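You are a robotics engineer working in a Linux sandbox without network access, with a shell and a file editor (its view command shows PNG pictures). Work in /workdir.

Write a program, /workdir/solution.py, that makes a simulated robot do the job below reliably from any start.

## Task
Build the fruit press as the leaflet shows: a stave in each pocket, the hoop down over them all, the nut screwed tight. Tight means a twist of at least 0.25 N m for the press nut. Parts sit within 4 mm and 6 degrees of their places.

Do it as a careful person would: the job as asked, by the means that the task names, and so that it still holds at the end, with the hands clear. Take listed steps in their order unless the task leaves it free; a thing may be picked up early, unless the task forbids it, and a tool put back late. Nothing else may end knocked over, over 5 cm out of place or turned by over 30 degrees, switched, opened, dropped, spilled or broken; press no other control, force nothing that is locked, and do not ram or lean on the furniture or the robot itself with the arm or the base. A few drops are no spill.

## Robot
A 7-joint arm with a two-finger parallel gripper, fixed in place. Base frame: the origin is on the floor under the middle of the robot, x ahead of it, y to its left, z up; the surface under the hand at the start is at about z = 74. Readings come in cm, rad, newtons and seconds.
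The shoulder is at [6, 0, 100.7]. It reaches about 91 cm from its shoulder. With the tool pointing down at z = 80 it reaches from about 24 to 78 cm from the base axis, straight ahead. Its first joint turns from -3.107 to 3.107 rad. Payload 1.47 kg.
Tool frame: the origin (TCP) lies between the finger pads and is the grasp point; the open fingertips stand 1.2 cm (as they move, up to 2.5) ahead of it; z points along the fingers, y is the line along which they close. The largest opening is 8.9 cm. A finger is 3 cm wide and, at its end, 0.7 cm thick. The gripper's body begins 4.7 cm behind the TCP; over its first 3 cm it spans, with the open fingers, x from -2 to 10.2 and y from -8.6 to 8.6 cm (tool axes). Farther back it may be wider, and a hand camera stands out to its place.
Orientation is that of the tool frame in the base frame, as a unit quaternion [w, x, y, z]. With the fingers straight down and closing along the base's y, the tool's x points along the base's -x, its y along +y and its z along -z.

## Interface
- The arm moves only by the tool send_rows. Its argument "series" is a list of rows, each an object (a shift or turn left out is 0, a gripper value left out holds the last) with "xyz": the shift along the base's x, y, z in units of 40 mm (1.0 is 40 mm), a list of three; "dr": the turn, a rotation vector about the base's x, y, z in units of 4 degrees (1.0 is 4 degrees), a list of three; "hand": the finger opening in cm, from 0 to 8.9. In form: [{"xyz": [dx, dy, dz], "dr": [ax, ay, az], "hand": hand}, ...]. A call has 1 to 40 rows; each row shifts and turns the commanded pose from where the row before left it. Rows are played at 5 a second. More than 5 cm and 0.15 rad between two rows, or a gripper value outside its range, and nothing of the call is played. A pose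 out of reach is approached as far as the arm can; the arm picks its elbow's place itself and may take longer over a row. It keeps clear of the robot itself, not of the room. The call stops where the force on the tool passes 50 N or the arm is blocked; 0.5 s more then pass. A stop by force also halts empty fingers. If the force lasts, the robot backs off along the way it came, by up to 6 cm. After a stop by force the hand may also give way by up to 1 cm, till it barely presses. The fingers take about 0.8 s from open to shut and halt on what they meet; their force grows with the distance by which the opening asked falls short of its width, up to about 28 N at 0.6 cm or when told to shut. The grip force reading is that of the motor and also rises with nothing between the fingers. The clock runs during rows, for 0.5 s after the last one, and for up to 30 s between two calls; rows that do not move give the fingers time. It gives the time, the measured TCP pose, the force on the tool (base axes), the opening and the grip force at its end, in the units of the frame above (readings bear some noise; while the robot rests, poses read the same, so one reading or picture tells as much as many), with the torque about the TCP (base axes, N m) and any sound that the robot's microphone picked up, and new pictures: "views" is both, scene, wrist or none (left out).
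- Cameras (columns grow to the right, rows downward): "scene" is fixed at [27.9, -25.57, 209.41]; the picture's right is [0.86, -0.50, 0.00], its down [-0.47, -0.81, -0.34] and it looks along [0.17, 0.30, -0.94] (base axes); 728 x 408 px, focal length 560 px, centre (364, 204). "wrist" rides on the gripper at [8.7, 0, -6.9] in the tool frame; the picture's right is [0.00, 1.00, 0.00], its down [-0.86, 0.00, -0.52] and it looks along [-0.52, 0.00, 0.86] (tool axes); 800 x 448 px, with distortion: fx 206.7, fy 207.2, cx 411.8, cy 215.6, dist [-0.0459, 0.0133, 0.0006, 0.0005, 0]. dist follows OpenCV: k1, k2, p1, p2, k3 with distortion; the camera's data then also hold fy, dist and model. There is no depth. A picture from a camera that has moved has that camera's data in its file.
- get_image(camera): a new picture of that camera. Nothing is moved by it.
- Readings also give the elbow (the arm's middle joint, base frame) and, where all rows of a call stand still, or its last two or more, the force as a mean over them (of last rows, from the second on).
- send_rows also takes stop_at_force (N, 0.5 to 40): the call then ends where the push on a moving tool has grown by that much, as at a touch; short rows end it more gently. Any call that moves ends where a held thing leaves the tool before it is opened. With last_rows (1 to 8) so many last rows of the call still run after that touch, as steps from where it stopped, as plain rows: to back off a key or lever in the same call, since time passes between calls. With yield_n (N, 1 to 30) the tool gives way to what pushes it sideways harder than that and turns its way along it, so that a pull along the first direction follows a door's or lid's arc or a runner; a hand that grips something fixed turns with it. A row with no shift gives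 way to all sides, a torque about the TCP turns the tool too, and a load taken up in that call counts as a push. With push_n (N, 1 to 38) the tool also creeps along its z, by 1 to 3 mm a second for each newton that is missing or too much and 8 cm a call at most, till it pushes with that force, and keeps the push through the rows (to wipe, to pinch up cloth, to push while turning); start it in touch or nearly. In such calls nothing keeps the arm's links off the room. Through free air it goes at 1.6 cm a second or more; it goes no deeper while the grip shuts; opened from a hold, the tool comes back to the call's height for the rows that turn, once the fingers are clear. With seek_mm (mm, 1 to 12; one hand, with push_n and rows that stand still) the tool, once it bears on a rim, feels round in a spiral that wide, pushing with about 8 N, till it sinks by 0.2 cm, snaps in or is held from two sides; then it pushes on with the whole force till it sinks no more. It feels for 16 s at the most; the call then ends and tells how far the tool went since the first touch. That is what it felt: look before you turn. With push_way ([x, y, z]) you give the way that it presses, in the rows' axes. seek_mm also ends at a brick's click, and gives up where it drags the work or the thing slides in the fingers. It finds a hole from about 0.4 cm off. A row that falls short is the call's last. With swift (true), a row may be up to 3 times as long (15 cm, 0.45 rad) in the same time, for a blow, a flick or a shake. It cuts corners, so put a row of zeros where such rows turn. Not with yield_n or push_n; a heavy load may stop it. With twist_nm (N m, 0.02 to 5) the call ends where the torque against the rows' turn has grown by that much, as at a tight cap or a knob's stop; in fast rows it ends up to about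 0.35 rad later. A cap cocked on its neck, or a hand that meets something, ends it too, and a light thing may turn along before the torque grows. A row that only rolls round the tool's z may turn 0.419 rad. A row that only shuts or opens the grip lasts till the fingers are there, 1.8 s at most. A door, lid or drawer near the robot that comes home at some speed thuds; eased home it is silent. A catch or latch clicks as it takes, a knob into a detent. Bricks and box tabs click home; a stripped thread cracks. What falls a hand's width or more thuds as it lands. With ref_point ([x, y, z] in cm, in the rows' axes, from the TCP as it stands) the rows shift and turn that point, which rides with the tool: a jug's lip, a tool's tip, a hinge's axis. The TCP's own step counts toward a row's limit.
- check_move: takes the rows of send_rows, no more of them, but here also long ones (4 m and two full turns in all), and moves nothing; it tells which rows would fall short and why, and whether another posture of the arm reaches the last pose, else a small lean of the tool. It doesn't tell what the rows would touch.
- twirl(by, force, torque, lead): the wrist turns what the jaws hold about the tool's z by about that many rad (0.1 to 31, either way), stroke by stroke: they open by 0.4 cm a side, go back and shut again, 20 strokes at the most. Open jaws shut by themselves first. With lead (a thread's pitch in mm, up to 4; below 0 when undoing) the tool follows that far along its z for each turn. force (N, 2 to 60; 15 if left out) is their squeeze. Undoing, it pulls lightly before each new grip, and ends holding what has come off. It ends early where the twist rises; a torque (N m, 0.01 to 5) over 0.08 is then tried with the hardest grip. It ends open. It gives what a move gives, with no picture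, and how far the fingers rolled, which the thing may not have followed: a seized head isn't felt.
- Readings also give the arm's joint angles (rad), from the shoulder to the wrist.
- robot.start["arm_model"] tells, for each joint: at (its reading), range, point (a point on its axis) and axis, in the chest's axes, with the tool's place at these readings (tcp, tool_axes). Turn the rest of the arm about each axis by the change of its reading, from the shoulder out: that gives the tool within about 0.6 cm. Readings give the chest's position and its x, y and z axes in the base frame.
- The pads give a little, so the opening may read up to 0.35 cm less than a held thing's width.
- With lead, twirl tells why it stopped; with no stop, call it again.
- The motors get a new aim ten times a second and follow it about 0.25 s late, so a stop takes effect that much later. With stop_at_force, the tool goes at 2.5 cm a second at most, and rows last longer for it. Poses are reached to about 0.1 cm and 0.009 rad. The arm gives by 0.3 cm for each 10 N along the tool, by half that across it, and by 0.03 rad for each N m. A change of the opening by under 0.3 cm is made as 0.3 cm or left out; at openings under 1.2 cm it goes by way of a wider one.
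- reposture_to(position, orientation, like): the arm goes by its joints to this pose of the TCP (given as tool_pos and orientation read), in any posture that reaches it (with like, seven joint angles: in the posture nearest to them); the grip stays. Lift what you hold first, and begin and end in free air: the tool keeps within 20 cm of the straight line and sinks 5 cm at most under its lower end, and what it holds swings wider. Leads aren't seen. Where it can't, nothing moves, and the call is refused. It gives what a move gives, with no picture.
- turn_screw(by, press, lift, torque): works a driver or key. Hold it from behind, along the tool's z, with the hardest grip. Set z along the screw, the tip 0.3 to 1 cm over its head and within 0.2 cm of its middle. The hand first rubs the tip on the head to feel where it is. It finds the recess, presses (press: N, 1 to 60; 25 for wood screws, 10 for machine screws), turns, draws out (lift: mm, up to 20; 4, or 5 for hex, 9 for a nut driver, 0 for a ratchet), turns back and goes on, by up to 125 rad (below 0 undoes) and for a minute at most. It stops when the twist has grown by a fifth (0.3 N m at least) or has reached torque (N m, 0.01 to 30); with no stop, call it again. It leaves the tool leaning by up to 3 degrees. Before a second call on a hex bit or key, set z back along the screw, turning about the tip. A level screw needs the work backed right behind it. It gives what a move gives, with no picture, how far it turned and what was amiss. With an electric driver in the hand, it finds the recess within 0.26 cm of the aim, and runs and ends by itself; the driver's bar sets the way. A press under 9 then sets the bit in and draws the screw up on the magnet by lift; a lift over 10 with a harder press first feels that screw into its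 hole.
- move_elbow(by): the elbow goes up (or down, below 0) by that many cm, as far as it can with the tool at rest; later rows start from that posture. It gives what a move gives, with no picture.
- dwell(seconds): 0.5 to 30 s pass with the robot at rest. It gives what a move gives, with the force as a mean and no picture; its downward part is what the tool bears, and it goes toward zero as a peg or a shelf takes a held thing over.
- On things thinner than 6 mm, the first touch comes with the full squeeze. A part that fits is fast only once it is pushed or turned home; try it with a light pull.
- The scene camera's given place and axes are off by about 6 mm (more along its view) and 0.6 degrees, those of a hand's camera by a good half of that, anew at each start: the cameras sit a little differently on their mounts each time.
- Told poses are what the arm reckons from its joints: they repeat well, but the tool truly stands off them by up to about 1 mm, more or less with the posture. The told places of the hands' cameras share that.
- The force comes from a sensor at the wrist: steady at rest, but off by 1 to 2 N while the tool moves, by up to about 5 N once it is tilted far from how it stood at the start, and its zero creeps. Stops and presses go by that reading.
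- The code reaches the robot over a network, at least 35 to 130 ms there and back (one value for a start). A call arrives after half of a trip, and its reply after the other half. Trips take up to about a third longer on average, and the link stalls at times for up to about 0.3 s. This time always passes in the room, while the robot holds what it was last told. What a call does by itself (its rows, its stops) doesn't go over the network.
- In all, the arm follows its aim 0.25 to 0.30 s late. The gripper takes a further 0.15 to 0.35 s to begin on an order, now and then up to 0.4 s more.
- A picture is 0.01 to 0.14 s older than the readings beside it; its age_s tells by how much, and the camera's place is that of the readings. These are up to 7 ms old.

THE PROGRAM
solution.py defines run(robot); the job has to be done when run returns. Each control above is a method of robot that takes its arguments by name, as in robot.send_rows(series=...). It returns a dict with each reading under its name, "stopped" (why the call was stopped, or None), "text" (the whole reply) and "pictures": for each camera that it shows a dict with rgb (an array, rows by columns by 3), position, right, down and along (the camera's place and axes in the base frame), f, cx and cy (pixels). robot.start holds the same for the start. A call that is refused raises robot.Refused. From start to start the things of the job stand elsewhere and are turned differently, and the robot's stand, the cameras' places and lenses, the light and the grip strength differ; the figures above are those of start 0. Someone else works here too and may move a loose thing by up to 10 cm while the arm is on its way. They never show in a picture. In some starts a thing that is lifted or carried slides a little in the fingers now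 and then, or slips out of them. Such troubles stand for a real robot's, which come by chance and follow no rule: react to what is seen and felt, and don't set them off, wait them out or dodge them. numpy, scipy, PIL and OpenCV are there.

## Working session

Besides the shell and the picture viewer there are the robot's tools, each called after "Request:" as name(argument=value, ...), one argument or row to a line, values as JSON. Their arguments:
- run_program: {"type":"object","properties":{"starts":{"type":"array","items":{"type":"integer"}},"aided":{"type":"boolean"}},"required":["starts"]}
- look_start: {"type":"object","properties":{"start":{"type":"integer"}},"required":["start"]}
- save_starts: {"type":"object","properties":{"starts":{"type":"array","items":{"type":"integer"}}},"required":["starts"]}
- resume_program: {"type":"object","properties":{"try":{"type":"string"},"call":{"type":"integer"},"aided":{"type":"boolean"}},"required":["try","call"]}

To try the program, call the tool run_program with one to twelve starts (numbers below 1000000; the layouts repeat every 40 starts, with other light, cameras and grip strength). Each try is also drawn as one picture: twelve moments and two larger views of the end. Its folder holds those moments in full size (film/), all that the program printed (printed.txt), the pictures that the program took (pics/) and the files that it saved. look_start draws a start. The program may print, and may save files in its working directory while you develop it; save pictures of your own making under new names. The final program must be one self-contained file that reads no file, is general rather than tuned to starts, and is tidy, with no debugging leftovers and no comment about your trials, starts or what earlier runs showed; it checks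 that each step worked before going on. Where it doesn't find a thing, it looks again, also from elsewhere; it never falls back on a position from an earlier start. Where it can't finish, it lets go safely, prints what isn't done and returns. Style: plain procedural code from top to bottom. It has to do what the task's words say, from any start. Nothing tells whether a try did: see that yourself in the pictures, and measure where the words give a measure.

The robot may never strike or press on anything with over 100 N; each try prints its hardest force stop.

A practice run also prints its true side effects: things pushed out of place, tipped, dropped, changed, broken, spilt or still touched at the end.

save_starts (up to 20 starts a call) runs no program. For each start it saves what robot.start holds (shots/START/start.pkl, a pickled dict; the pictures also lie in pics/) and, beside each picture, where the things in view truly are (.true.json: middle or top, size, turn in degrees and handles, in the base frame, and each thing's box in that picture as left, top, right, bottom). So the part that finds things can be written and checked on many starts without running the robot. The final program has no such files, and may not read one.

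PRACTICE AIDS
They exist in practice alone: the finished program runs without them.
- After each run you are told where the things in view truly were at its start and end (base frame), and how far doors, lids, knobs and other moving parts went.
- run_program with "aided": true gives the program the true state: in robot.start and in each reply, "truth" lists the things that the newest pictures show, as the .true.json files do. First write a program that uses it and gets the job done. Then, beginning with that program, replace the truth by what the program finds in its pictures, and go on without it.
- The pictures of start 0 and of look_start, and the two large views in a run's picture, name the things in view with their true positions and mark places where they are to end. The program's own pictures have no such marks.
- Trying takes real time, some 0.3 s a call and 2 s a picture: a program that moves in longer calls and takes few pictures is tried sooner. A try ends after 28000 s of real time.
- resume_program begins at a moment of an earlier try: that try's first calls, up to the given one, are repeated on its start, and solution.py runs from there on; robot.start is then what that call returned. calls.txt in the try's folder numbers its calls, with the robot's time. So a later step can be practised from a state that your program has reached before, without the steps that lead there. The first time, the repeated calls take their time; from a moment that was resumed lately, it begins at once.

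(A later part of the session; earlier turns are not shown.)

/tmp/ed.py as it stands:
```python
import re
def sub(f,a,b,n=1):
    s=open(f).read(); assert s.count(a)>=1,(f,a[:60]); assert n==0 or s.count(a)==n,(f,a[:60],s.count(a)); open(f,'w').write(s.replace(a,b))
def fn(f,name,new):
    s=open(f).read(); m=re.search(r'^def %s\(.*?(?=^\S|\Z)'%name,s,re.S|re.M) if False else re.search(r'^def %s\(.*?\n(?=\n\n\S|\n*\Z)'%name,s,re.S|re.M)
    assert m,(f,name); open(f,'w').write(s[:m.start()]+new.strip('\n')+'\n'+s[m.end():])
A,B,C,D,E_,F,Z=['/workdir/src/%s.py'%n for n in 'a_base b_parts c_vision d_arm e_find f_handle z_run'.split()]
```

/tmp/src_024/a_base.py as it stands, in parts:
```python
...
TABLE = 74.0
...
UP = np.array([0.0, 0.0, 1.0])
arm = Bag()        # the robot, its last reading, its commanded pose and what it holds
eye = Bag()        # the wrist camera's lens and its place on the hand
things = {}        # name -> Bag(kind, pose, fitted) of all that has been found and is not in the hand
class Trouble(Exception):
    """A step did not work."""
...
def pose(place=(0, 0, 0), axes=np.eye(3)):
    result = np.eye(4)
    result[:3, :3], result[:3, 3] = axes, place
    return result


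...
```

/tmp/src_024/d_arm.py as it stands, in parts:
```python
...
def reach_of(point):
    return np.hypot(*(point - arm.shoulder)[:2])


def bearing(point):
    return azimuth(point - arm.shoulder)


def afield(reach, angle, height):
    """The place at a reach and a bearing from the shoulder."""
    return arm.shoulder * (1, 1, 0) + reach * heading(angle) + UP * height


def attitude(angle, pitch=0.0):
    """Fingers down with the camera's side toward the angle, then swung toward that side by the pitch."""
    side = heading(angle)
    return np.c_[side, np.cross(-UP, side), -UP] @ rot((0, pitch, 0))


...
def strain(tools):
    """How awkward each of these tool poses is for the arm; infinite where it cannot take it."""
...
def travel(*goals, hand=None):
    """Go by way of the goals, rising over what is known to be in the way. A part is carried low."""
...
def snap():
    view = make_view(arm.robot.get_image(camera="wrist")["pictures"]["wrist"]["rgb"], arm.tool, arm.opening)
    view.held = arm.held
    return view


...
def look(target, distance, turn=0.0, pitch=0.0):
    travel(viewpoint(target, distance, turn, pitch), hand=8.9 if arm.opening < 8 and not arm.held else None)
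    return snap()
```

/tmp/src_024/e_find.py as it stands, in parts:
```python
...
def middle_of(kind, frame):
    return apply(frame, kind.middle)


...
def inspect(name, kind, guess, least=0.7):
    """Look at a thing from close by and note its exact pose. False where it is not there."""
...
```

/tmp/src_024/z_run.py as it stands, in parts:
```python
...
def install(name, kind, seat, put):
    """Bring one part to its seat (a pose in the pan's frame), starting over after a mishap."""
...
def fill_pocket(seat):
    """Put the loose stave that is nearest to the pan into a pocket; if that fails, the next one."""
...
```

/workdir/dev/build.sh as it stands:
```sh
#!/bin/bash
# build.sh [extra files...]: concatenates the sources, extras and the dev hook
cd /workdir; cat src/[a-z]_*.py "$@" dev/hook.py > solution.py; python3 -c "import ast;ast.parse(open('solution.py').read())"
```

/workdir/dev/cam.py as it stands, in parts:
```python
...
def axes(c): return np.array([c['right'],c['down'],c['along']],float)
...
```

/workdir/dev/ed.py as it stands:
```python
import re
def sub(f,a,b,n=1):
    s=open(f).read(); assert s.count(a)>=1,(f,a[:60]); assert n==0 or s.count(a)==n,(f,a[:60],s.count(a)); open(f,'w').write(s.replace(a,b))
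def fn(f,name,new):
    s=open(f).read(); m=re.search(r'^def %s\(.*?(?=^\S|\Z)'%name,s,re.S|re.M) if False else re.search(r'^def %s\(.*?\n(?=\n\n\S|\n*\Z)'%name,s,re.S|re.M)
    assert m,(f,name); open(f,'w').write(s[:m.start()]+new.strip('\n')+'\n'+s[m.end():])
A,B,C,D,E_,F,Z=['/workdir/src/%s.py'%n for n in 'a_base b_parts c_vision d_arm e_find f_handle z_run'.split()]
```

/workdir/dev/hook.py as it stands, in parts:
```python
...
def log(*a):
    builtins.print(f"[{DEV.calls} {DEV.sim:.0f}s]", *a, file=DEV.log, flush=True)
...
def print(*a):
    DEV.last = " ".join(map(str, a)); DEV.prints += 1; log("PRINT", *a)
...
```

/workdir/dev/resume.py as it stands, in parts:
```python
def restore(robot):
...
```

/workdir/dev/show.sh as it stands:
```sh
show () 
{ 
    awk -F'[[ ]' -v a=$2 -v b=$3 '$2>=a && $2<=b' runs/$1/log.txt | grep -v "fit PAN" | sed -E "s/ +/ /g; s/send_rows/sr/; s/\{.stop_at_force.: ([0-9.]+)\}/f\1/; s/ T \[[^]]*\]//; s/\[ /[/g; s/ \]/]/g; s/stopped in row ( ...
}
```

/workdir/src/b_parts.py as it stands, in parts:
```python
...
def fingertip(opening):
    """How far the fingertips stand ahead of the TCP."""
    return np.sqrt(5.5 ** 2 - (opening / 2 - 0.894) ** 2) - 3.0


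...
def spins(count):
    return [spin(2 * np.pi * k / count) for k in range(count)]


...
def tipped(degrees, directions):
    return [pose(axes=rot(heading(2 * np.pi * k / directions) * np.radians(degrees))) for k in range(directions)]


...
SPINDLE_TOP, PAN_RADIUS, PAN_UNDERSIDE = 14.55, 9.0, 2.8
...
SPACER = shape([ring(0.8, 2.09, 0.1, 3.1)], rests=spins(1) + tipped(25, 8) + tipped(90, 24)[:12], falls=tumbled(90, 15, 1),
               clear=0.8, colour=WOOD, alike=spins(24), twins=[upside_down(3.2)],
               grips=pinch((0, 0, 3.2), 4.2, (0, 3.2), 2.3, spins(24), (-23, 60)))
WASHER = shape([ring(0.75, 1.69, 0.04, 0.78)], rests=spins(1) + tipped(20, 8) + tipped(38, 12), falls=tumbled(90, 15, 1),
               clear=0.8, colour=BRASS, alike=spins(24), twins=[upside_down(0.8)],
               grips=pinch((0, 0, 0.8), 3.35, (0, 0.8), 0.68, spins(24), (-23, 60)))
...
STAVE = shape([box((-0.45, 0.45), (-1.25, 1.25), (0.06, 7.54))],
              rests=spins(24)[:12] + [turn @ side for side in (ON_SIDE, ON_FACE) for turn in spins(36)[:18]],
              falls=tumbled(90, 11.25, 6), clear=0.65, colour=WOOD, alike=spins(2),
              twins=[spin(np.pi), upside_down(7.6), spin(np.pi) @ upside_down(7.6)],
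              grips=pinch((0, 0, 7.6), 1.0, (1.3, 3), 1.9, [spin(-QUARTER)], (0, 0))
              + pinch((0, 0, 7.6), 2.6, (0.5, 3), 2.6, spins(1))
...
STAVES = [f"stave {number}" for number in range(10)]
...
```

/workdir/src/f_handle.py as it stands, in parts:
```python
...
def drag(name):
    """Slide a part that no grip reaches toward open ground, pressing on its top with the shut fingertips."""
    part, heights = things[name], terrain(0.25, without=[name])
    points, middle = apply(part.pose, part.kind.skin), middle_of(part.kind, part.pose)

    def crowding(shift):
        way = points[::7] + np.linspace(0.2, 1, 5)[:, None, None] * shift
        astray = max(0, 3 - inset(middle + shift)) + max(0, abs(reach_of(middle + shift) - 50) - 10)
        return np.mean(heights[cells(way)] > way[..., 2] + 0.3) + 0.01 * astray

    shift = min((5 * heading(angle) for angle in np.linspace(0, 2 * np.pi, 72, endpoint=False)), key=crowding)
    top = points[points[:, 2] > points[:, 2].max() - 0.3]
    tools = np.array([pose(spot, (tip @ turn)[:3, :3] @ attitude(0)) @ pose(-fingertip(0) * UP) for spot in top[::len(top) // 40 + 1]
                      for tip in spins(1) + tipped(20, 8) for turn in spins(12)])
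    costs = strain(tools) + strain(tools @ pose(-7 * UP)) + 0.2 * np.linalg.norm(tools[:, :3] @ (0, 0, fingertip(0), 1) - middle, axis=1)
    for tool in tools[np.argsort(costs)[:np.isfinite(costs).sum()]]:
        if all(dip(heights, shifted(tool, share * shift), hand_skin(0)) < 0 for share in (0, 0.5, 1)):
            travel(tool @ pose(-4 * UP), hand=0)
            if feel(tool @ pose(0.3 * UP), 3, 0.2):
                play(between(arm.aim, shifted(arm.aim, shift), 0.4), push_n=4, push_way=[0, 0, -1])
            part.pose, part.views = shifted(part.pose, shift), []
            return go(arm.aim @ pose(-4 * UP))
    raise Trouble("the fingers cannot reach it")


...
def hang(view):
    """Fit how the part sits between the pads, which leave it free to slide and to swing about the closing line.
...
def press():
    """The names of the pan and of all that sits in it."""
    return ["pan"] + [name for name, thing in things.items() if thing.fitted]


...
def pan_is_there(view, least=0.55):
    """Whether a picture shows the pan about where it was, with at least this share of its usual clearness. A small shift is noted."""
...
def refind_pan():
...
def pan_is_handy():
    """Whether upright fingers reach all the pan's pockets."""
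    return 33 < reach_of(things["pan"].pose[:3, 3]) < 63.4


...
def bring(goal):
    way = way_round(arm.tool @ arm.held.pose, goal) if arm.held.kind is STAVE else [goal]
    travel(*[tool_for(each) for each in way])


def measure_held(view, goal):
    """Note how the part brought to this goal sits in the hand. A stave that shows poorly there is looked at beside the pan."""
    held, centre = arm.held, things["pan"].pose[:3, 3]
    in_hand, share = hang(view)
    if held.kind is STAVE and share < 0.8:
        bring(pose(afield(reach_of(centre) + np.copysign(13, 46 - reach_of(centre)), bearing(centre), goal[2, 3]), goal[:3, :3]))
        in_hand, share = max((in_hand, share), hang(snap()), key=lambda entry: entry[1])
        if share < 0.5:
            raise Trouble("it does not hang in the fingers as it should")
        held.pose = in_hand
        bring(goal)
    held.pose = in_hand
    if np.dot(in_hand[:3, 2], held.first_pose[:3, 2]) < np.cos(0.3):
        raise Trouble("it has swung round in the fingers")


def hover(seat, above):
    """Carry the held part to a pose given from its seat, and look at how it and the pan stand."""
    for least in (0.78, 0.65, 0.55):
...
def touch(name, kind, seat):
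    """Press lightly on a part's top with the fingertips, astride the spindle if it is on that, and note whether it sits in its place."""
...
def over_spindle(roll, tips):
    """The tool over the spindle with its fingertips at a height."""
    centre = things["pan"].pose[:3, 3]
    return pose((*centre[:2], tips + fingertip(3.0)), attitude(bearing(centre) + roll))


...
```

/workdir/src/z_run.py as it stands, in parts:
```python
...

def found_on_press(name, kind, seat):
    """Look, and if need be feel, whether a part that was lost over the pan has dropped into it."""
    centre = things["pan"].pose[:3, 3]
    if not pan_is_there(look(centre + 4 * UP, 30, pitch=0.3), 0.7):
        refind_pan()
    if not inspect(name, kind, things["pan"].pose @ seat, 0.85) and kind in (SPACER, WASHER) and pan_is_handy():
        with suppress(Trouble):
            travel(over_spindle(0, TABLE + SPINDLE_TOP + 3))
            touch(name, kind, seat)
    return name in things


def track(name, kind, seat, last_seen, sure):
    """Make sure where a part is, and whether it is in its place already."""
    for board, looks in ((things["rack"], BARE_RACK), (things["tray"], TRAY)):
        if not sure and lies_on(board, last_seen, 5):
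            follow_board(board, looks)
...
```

```bash
cd /workdir && cat > /tmp/e2.py <<'E'
exec(open('/workdir/dev/ed.py').read())
fn(F,'measure_held','''
def measure_held(view, goal):
    """Note how the part brought to this goal sits in the hand. A stave that shows poorly there is looked at beside the pan."""
    held, centre = arm.held, things["pan"].pose[:3, 3]
    in_hand, share = hang(view)
    doubtful = held.kind is STAVE and share < 0.8
    if doubtful:
        beside = afield(reach_of(centre) + np.copysign(13, 46 - reach_of(centre)), bearing(centre), goal[2, 3])
        bring(pose(beside, goal[:3, :3]))
        in_hand, share = max((in_hand, share), hang(snap()), key=lambda entry: entry[1])
        if share < 0.5:
            raise Trouble("it does not hang in the fingers as it should")
    held.pose = in_hand
    if np.dot(in_hand[:3, 2], held.first_pose[:3, 2]) < np.cos(0.3):
        raise Trouble("it has swung round in the fingers")
    if doubtful:
        bring(goal)
''')
sub(F,'''    top = points[points[:, 2] > points[:, 2].max() - 0.3]
    tools = np.array([pose(spot, (tip @ turn)[:3, :3] @ attitude(0)) @ pose(-fingertip(0) * UP) for spot in top[::len(top) // 40 + 1]
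                      for tip in spins(1) + tipped(20, 8) for turn in spins(12)])
    costs = strain(tools) + strain(tools @ pose(-7 * UP)) + 0.2 * np.linalg.norm(tools[:, :3] @ (0, 0, fingertip(0), 1) - middle, axis=1)
''','''    top = points[points[:, 2] > points[:, 2].max() - 0.2]
    spots = top[::len(top) // 80 + 1]
    backing = (np.linalg.norm(spots[:, None] - top, axis=2) < 0.7).sum(1)
    attitudes = [(tip @ turn)[:3, :3] @ attitude(0) for tip in spins(1) + tipped(20, 8) for turn in spins(12)]
    lowest_corners = [np.r_[np.clip(-10 * axes[2, :2], -1, 1) * (1.4, 0.6), fingertip(0)] for axes in attitudes]
    tools = np.array([pose(spot - axes @ corner, axes) for spot in spots for axes, corner in zip(attitudes, lowest_corners)])
    costs = np.repeat(0.2 * np.linalg.norm(spots - middle, axis=1) - 1.5 * backing / backing.max(), len(attitudes))
    costs += strain(tools) + strain(tools @ pose(-7 * UP))
''')
fn(Z,'found_on_press','''
def found_on_press(name, kind, seat):
    """Look whether a part that was lost over the pan has dropped into it. A small one on the spindle is felt for."""
    centre, small = things["pan"].pose[:3, 3], kind in (SPACER, WASHER)
    if not pan_is_there(look(centre + 4 * UP, 30, pitch=0.3), 0.7):
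        refind_pan()
    goal = things["pan"].pose @ seat
    seen = inspect(name, kind, goal, 0.7 if small else 0.85)
    astray = seen and np.hypot(*(middle_of(kind, things[name].pose) - goal[:3, 3])[:2]) > 1.2
    if small and not astray and pan_is_handy():
        things.pop(name, None)
        with suppress(Trouble):
            travel(over_spindle(0, TABLE + SPINDLE_TOP + 3))
            touch(name, kind, seat)
    return name in things
''')
E
python3 /tmp/e2.py; cat dev/run_drag.py dev/run_drop.py; grep -n "STEP drag" runs/024_*/log.txt runs/022_*/log.txt | head -20
```

```text
def run(robot):
    restore(robot)
    out = heading(bearing(things["pan"].pose[:3, 3]))
    for lift, d in ((0.28, -4), (0.0, -3), (0.15, 5), (0.28, 6), (0.28, -10)):
        choice = next(handy_grips(PAN, things["pan"].pose, terrain(0.25, without=["pan"])), None)
        log("TEST", lift, d, np.degrees(choice[1].pitch))
        grasp("pan", *choice); start = arm.aim
        go(shifted(start, lift * UP))
        for k in (0.3, 0.6, 1.0):
            feel(shifted(start, k * d * out + lift * UP), 30, 0.4); log("TOOL", ypr(arm.tool))
        snap()
        go(shifted(arm.aim, -lift * UP))
        move_pan(shifted(things["pan"].pose, arm.aim[:3, 3] - start[:3, 3]))
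        let_go(1.6, 5)
        log("SEEN", pan_is_there(snap()))

# forced drops: the first carry of some parts is cut short and the fingers open
DROP = Bag(done=set(), rng=None, in_hover=False)
def meddle(kw):
    rows = kw["series"]
    if DROP.rng is None: DROP.rng = np.random.default_rng(int(abs(arm.shoulder[2] * 1000 + eye.f * 1000 if hasattr(eye, "f") else 0)) % 100000 + 1)
    if not (DROP.in_hover and arm.held and len(rows) > 8) or arm.held.name in DROP.done: return kw
    DROP.done.add(arm.held.name)
    if DROP.rng.random() > (0.45 if arm.held.kind is STAVE else 0.5): return kw
    k = DROP.rng.integers(2, min(len(rows) - 2, 27))
    rows = [dict(r) for r in rows[:k + 3]]; rows[k]["hand"] = min(8.9, arm.opening + 1.2)
    log("DROP", arm.held.name, k, len(kw["series"]))
    return dict(series=rows + [{}] * 2 + [{"xyz": [0, 0, 0.5]}] * 2 + [{"hand": 0}] + [{}] * 4)
_hover0 = hover
def hover(*a):
    DROP.in_hover = True
    try: _hover0(*a)
    finally: DROP.in_hover = False
runs/024_start10/log.txt:973:[356 789s] STEP drag stave 3
runs/024_start13/log.txt:855:[283 669s] STEP drag stave 3
runs/024_start19/log.txt:726:[204 526s] STEP drag stave 5
runs/024_start19/log.txt:741:[216 555s] STEP drag stave 5
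runs/024_start19/log.txt:755:[227 584s] STEP drag stave 5
runs/024_start19/log.txt:768:[237 608s] STEP drag stave 5
runs/024_start19/log.txt:781:[247 635s] STEP drag stave 5
```

```bash
cd /workdir && cat dev/resume.py dev/state.py | head -60; . dev/show.sh; show 024_start19 196 216 | head -40; grep -n "PRINT" runs/024_start16/log.txt | tail -8; grep -n "STEP found_on_press" runs/024_start16/log.txt
```

```text
def restore(robot):
    import pickle
    r = pickle.loads(STATE); start = robot.start
    arm.robot, arm.held, arm.readings, arm.failed_grips, arm.shoulder = robot, None, 1, [], r['shoulder']
    vars(eye).update(r['eye'])
    KN = {'clutter': CLUTTER, 'pan': PAN, 'rack': RACK, 'tray': TRAY, **PARTS}
    for n, p in r['things'].items():
        things[n] = Bag(kind=KN.get(n, STAVE), pose=p, fitted=False, views=[])
    for n, t in things.items():
        t.fitted = n != 'pan' and np.hypot(*(t.pose - things['pan'].pose)[:2, 3]) < 5.5
    arm.aim = np.eye(4); note(robot.send_rows(series=[{}])); arm.aim = arm.tool
    if r['held']: arm.held = Bag(name=r['held'][0], kind=KN.get(r['held'][0], STAVE), pose=r['held'][1], width=arm.opening)
# state.py run index -> dev/_state.py with the pickled state of that picture
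import sys,pickle
r=pickle.load(open(f'/workdir/runs/{sys.argv[1]}/v{int(sys.argv[2]):03d}.pkl','rb')); r.pop('rgb'); r.pop('truth')
print(r['call'],list(r['things']),r['held'] and r['held'][0])
open('/workdir/dev/_state.py','w').write("\nSTATE=%r\n"%pickle.dumps(r))
[196 508s] sr 11 [51.52, 26.79, 91.8] F [-0.4, -0.2, -0.4] w 8.88 J [0.3 0. 0.2 2.4 0. 0.2 -0.] 
[197 508s] pic 38
[198 511s] sr 12 [65.42, 35.09, 92.21] F [-0.2, 0.3, -0.4] w 8.88 J [0.4 0.6 0.2 1.5 -0.2 0.8 0.1] 
[199 511s] pic 39
[199 511s] LOCATE stave 5 14 [72.77 34.85 74.5 -141.17 90.] 1.21 6s truth off 0.08 tilt 90 next [0.37, 0.29]
[199 511s] STEP inspect stave 5
[200 521s] sr 14 [63.53, 36.19, 89.64] F [-0.5, 0.0, -0.7] w 8.88 J [1.4 0.7 -1. 1.9 -1. -0.1 1.6] 
[201 521s] pic 40
[202 523s] move_elbow 0 {'by': 10} [63.48, 36.2, 89.76] F [-0.8, -0.3, -0.1] w 8.88 J [1. 0.5 -0.5 1.8 -1.5 0.2 2.] 
[203 526s] sr 13 [67.36, 35.7, 85.5] F [-0.6, 0.3, -0.6] w 8.88 J [0.2 0.7 0.4 1.5 -0.5 0.5 0.3] 
[204 526s] pic 41
[204 526s] LOCATE stave 5 4 [72.81 34.81 74.5 -127.27 90.] 1.26 0s truth off 0.11 tilt 90 next [0.0]
[204 526s] STEP drag stave 5
[205 529s] sr 2 [67.37, 35.7, 85.64] F [-0.3, 0.1, -0.6] w 8.88 J [0.2 0.7 0.4 1.5 -0.5 0.5 0.3] 
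[206 533s] sr 11 [69.39, 34.38, 80.91] F [-0.5, 0.1, -0.5] w 0.0 J [0.1 1.1 0.6 1.1 -0.2 1. -0.1] 
[207 538s] sr 23 f3 [69.5, 35.83, 77.48] F [-0.2, -0.2, -0.5] w 0.0 J [0.1 1.1 0.5 1. -0.2 0.9 -0.1] STOP23
[208 541s] sr 13 {'push_n': 4, 'push_way': [0, 0, -1]} [70.75, 30.99, 76.86] F [-0.6, 0.1, -0.7] w 0.0 J [0.1 1.1 0.6 1.1 -0.2 0.9 -0.1] 
[209 542s] sr 4 [70.79, 29.61, 80.61] F [-0.5, -0.1, -0.7] w 0.0 J [0. 1. 0.6 1.1 -0.2 1. -0.1] 
[209 542s] STEP inspect stave 5
[210 544s] move_elbow 0 {'by': 10} [70.79, 29.62, 80.61] F [-0.4, 0.0, -0.4] w 0.0 J [0.1 1. 0.5 1.1 -0.1 1. -0.2] 
[211 545s] sr 4 [70.84, 29.66, 85.98] F [-0.5, -0.2, -0.5] w 0.0 J [0.1 1. 0.5 1.1 -0.1 1.1 -0.2] 
[212 550s] sr 16 [64.83, 31.8, 89.54] F [-0.6, -0.1, -0.9] w 8.88 J [1.3 0.7 -1. 2. -0.8 -0.1 1.5] 
[213 550s] pic 42
[214 552s] move_elbow 0 {'by': 10} [64.84, 31.82, 89.51] F [-0.8, 0.0, -0.7] w 8.88 J [0.9 0.5 -0.5 1.9 -1.4 0.2 1.9] 
[215 555s] sr 13 [68.71, 31.04, 83.86] F [-0.3, -0.2, -1.0] w 8.88 J [0.2 0.7 0.4 1.6 -0.4 0.5 0.3] 
[216 555s] pic 43
[216 555s] LOCATE stave 5 4 [74.07 32.81 74.5 -90.45 90.] 1.15 3s truth off 0.05 tilt 90 next [0.25, 0.22]
[216 555s] STEP drag stave 5
701:[426 978s] PRINT stave 4: it slipped out of the fingers
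841:[521 1196s] PRINT stave 3: it slipped out of the fingers
934:[601 1339s] PRINT stave 3: it does not go in
1028:[676 1484s] PRINT stave 8: it slipped out of the fingers
1095:[721 1575s] PRINT stave 7: it slipped out of the fingers
1249:[823 1782s] PRINT hoop: it slipped out of the fingers
1348:[873 1906s] PRINT spacer: it slipped out of the fingers
1544:[1025 2602s] PRINT Not done: the spacer is nowhere to be seen. On the pan so far: strainer, plate, stave 2, stave 1, stave 9, stave 5, stave 0, stave 4, stave 3, stave 8, stave 7, stave 6, hoop.
1252:[825 1785s] STEP found_on_press hoop
1351:[875 1910s] STEP found_on_press spacer
```

```bash
cd /workdir && python3 dev/state.py 024_start19 41 && cat > /tmp/r1.py <<'E'

def run(robot):
    restore(robot)
    things["stave 5"].pose = pose((72.81, 34.81, 74.5), np.eye(3)) @ pose(-STAVE.middle) if False else things["stave 5"].pose
    n = sum(s in press() for s in STAVES)
    log("N", n)
    for k in range(n, n + 3):
        if k == n: install("stave 5", STAVE, spins(10)[k] @ pose((5.2, 0, 3.4)), put_stave)
        else: fill_pocket(spins(10)[k] @ pose((5.2, 0, 3.4)))
    print("ok")
E
dev/build.sh dev/_state.py dev/resume.py /tmp/r1.py; sed -n 200,206p runs/024_start19/calls.txt | cut -c1-150
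```

```text
204 ['pan', 'rack', 'stave 0', 'stave 3', 'stave 4', 'stave 6', 'stave 7', 'stave 8', 'clutter', 'tray', 'hoop', 'nut', 'spacer', 'washer', 'strainer', 'plate', 'stave 2', 'stave 1', 'stave 9', 'stave 5'] None
200 521.4 s send_rows
201 521.4 s get_image
202 523.0 s move_elbow
203 526.3 s send_rows
204 526.4 s get_image
205 528.8 s send_rows
206 532.7 s send_rows
```

Request:
resume_program(
  try="024_start19",
  call=204,
  aided=true,
)

```text
start 19: the program ran to its end; ended at 963 s after 190 calls; force stops 0; side effects: none; picture: runs/025_start19/film.png
truly, at the start (base frame, cm): press pan middle [56.6, 35.8, 81.3], turned -113.0 degrees; stave middle [19.8, 43.4, 78.8], turned 44.0 degrees; stave middle [23.0, 46.5, 78.8], turned 44.0 degrees; stave middle [26.2, 49.7, 78.8], turned 44.0 degrees; stave middle [24.2, 38.8, 78.8], turned 44.0 degrees; stave middle [27.5, 41.9, 78.8], turned 44.0 degrees; stave middle [30.7, 45.1, 78.8], turned 44.0 degrees; stave middle [28.7, 34.2, 78.8], turned 44.0 degrees; stave middle [31.9, 37.3, 78.8], turned 44.0 degrees; stave middle [35.2, 40.5, 78.8], turned 44.0 degrees; stave middle [33.9, 48.2, 78.8], turned 44.0 degrees; basket hoop middle [87.4, 15.8, 75.9], turned 63.0 degrees; strainer disc middle [64.6, 15.3, 75.7], turned 134.0 degrees; pressing plate middle [77.3, 3.6, 77.1], turned -45.0 degrees; spacer block middle [55.0, 8.5, 76.1], turned 96.0 degrees; thrust washer middle [65.1, 2.2, 75.4], turned -45.0 degrees
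truly, at the end (base frame, cm): press pan middle [56.6, 35.8, 81.3], turned -113.0 degrees; stave middle [18.7, 43.1, 78.8], turned 43.0 degrees; stave middle [21.9, 46.2, 78.8], turned 43.0 degrees; stave middle [25.2, 49.3, 78.8], turned 43.0 degrees; stave middle [23.2, 38.6, 78.8], turned 43.0 degrees; stave middle [59.4, 40.3, 81.2], turned -113.0 degrees; stave middle [62.5, 35.0, 81.2], turned -5.0 degrees; stave middle [61.8, 38.2, 81.2], turned 31.0 degrees; stave middle [58.5, 30.4, 81.2], turned -77.0 degrees; stave middle [55.3, 30.7, 81.2], turned -113.0 degrees; stave middle [61.3, 32.1, 81.2], turned -41.0 degrees; basket hoop middle [87.4, 15.8, 75.9], turned 63.0 degrees; strainer disc middle [57.3, 35.6, 78.1], turned 155.0 degrees; pressing plate middle [57.3, 35.5, 80.9], turned -3.0 degrees; spacer block middle [55.0, 8.5, 76.1], turned 96.0 degrees; thrust washer middle [65.1, 2.2, 75.4], turned -45.0 degrees
ok | prints 2 sim 963.3 calls 190 pics 32 real 635
```

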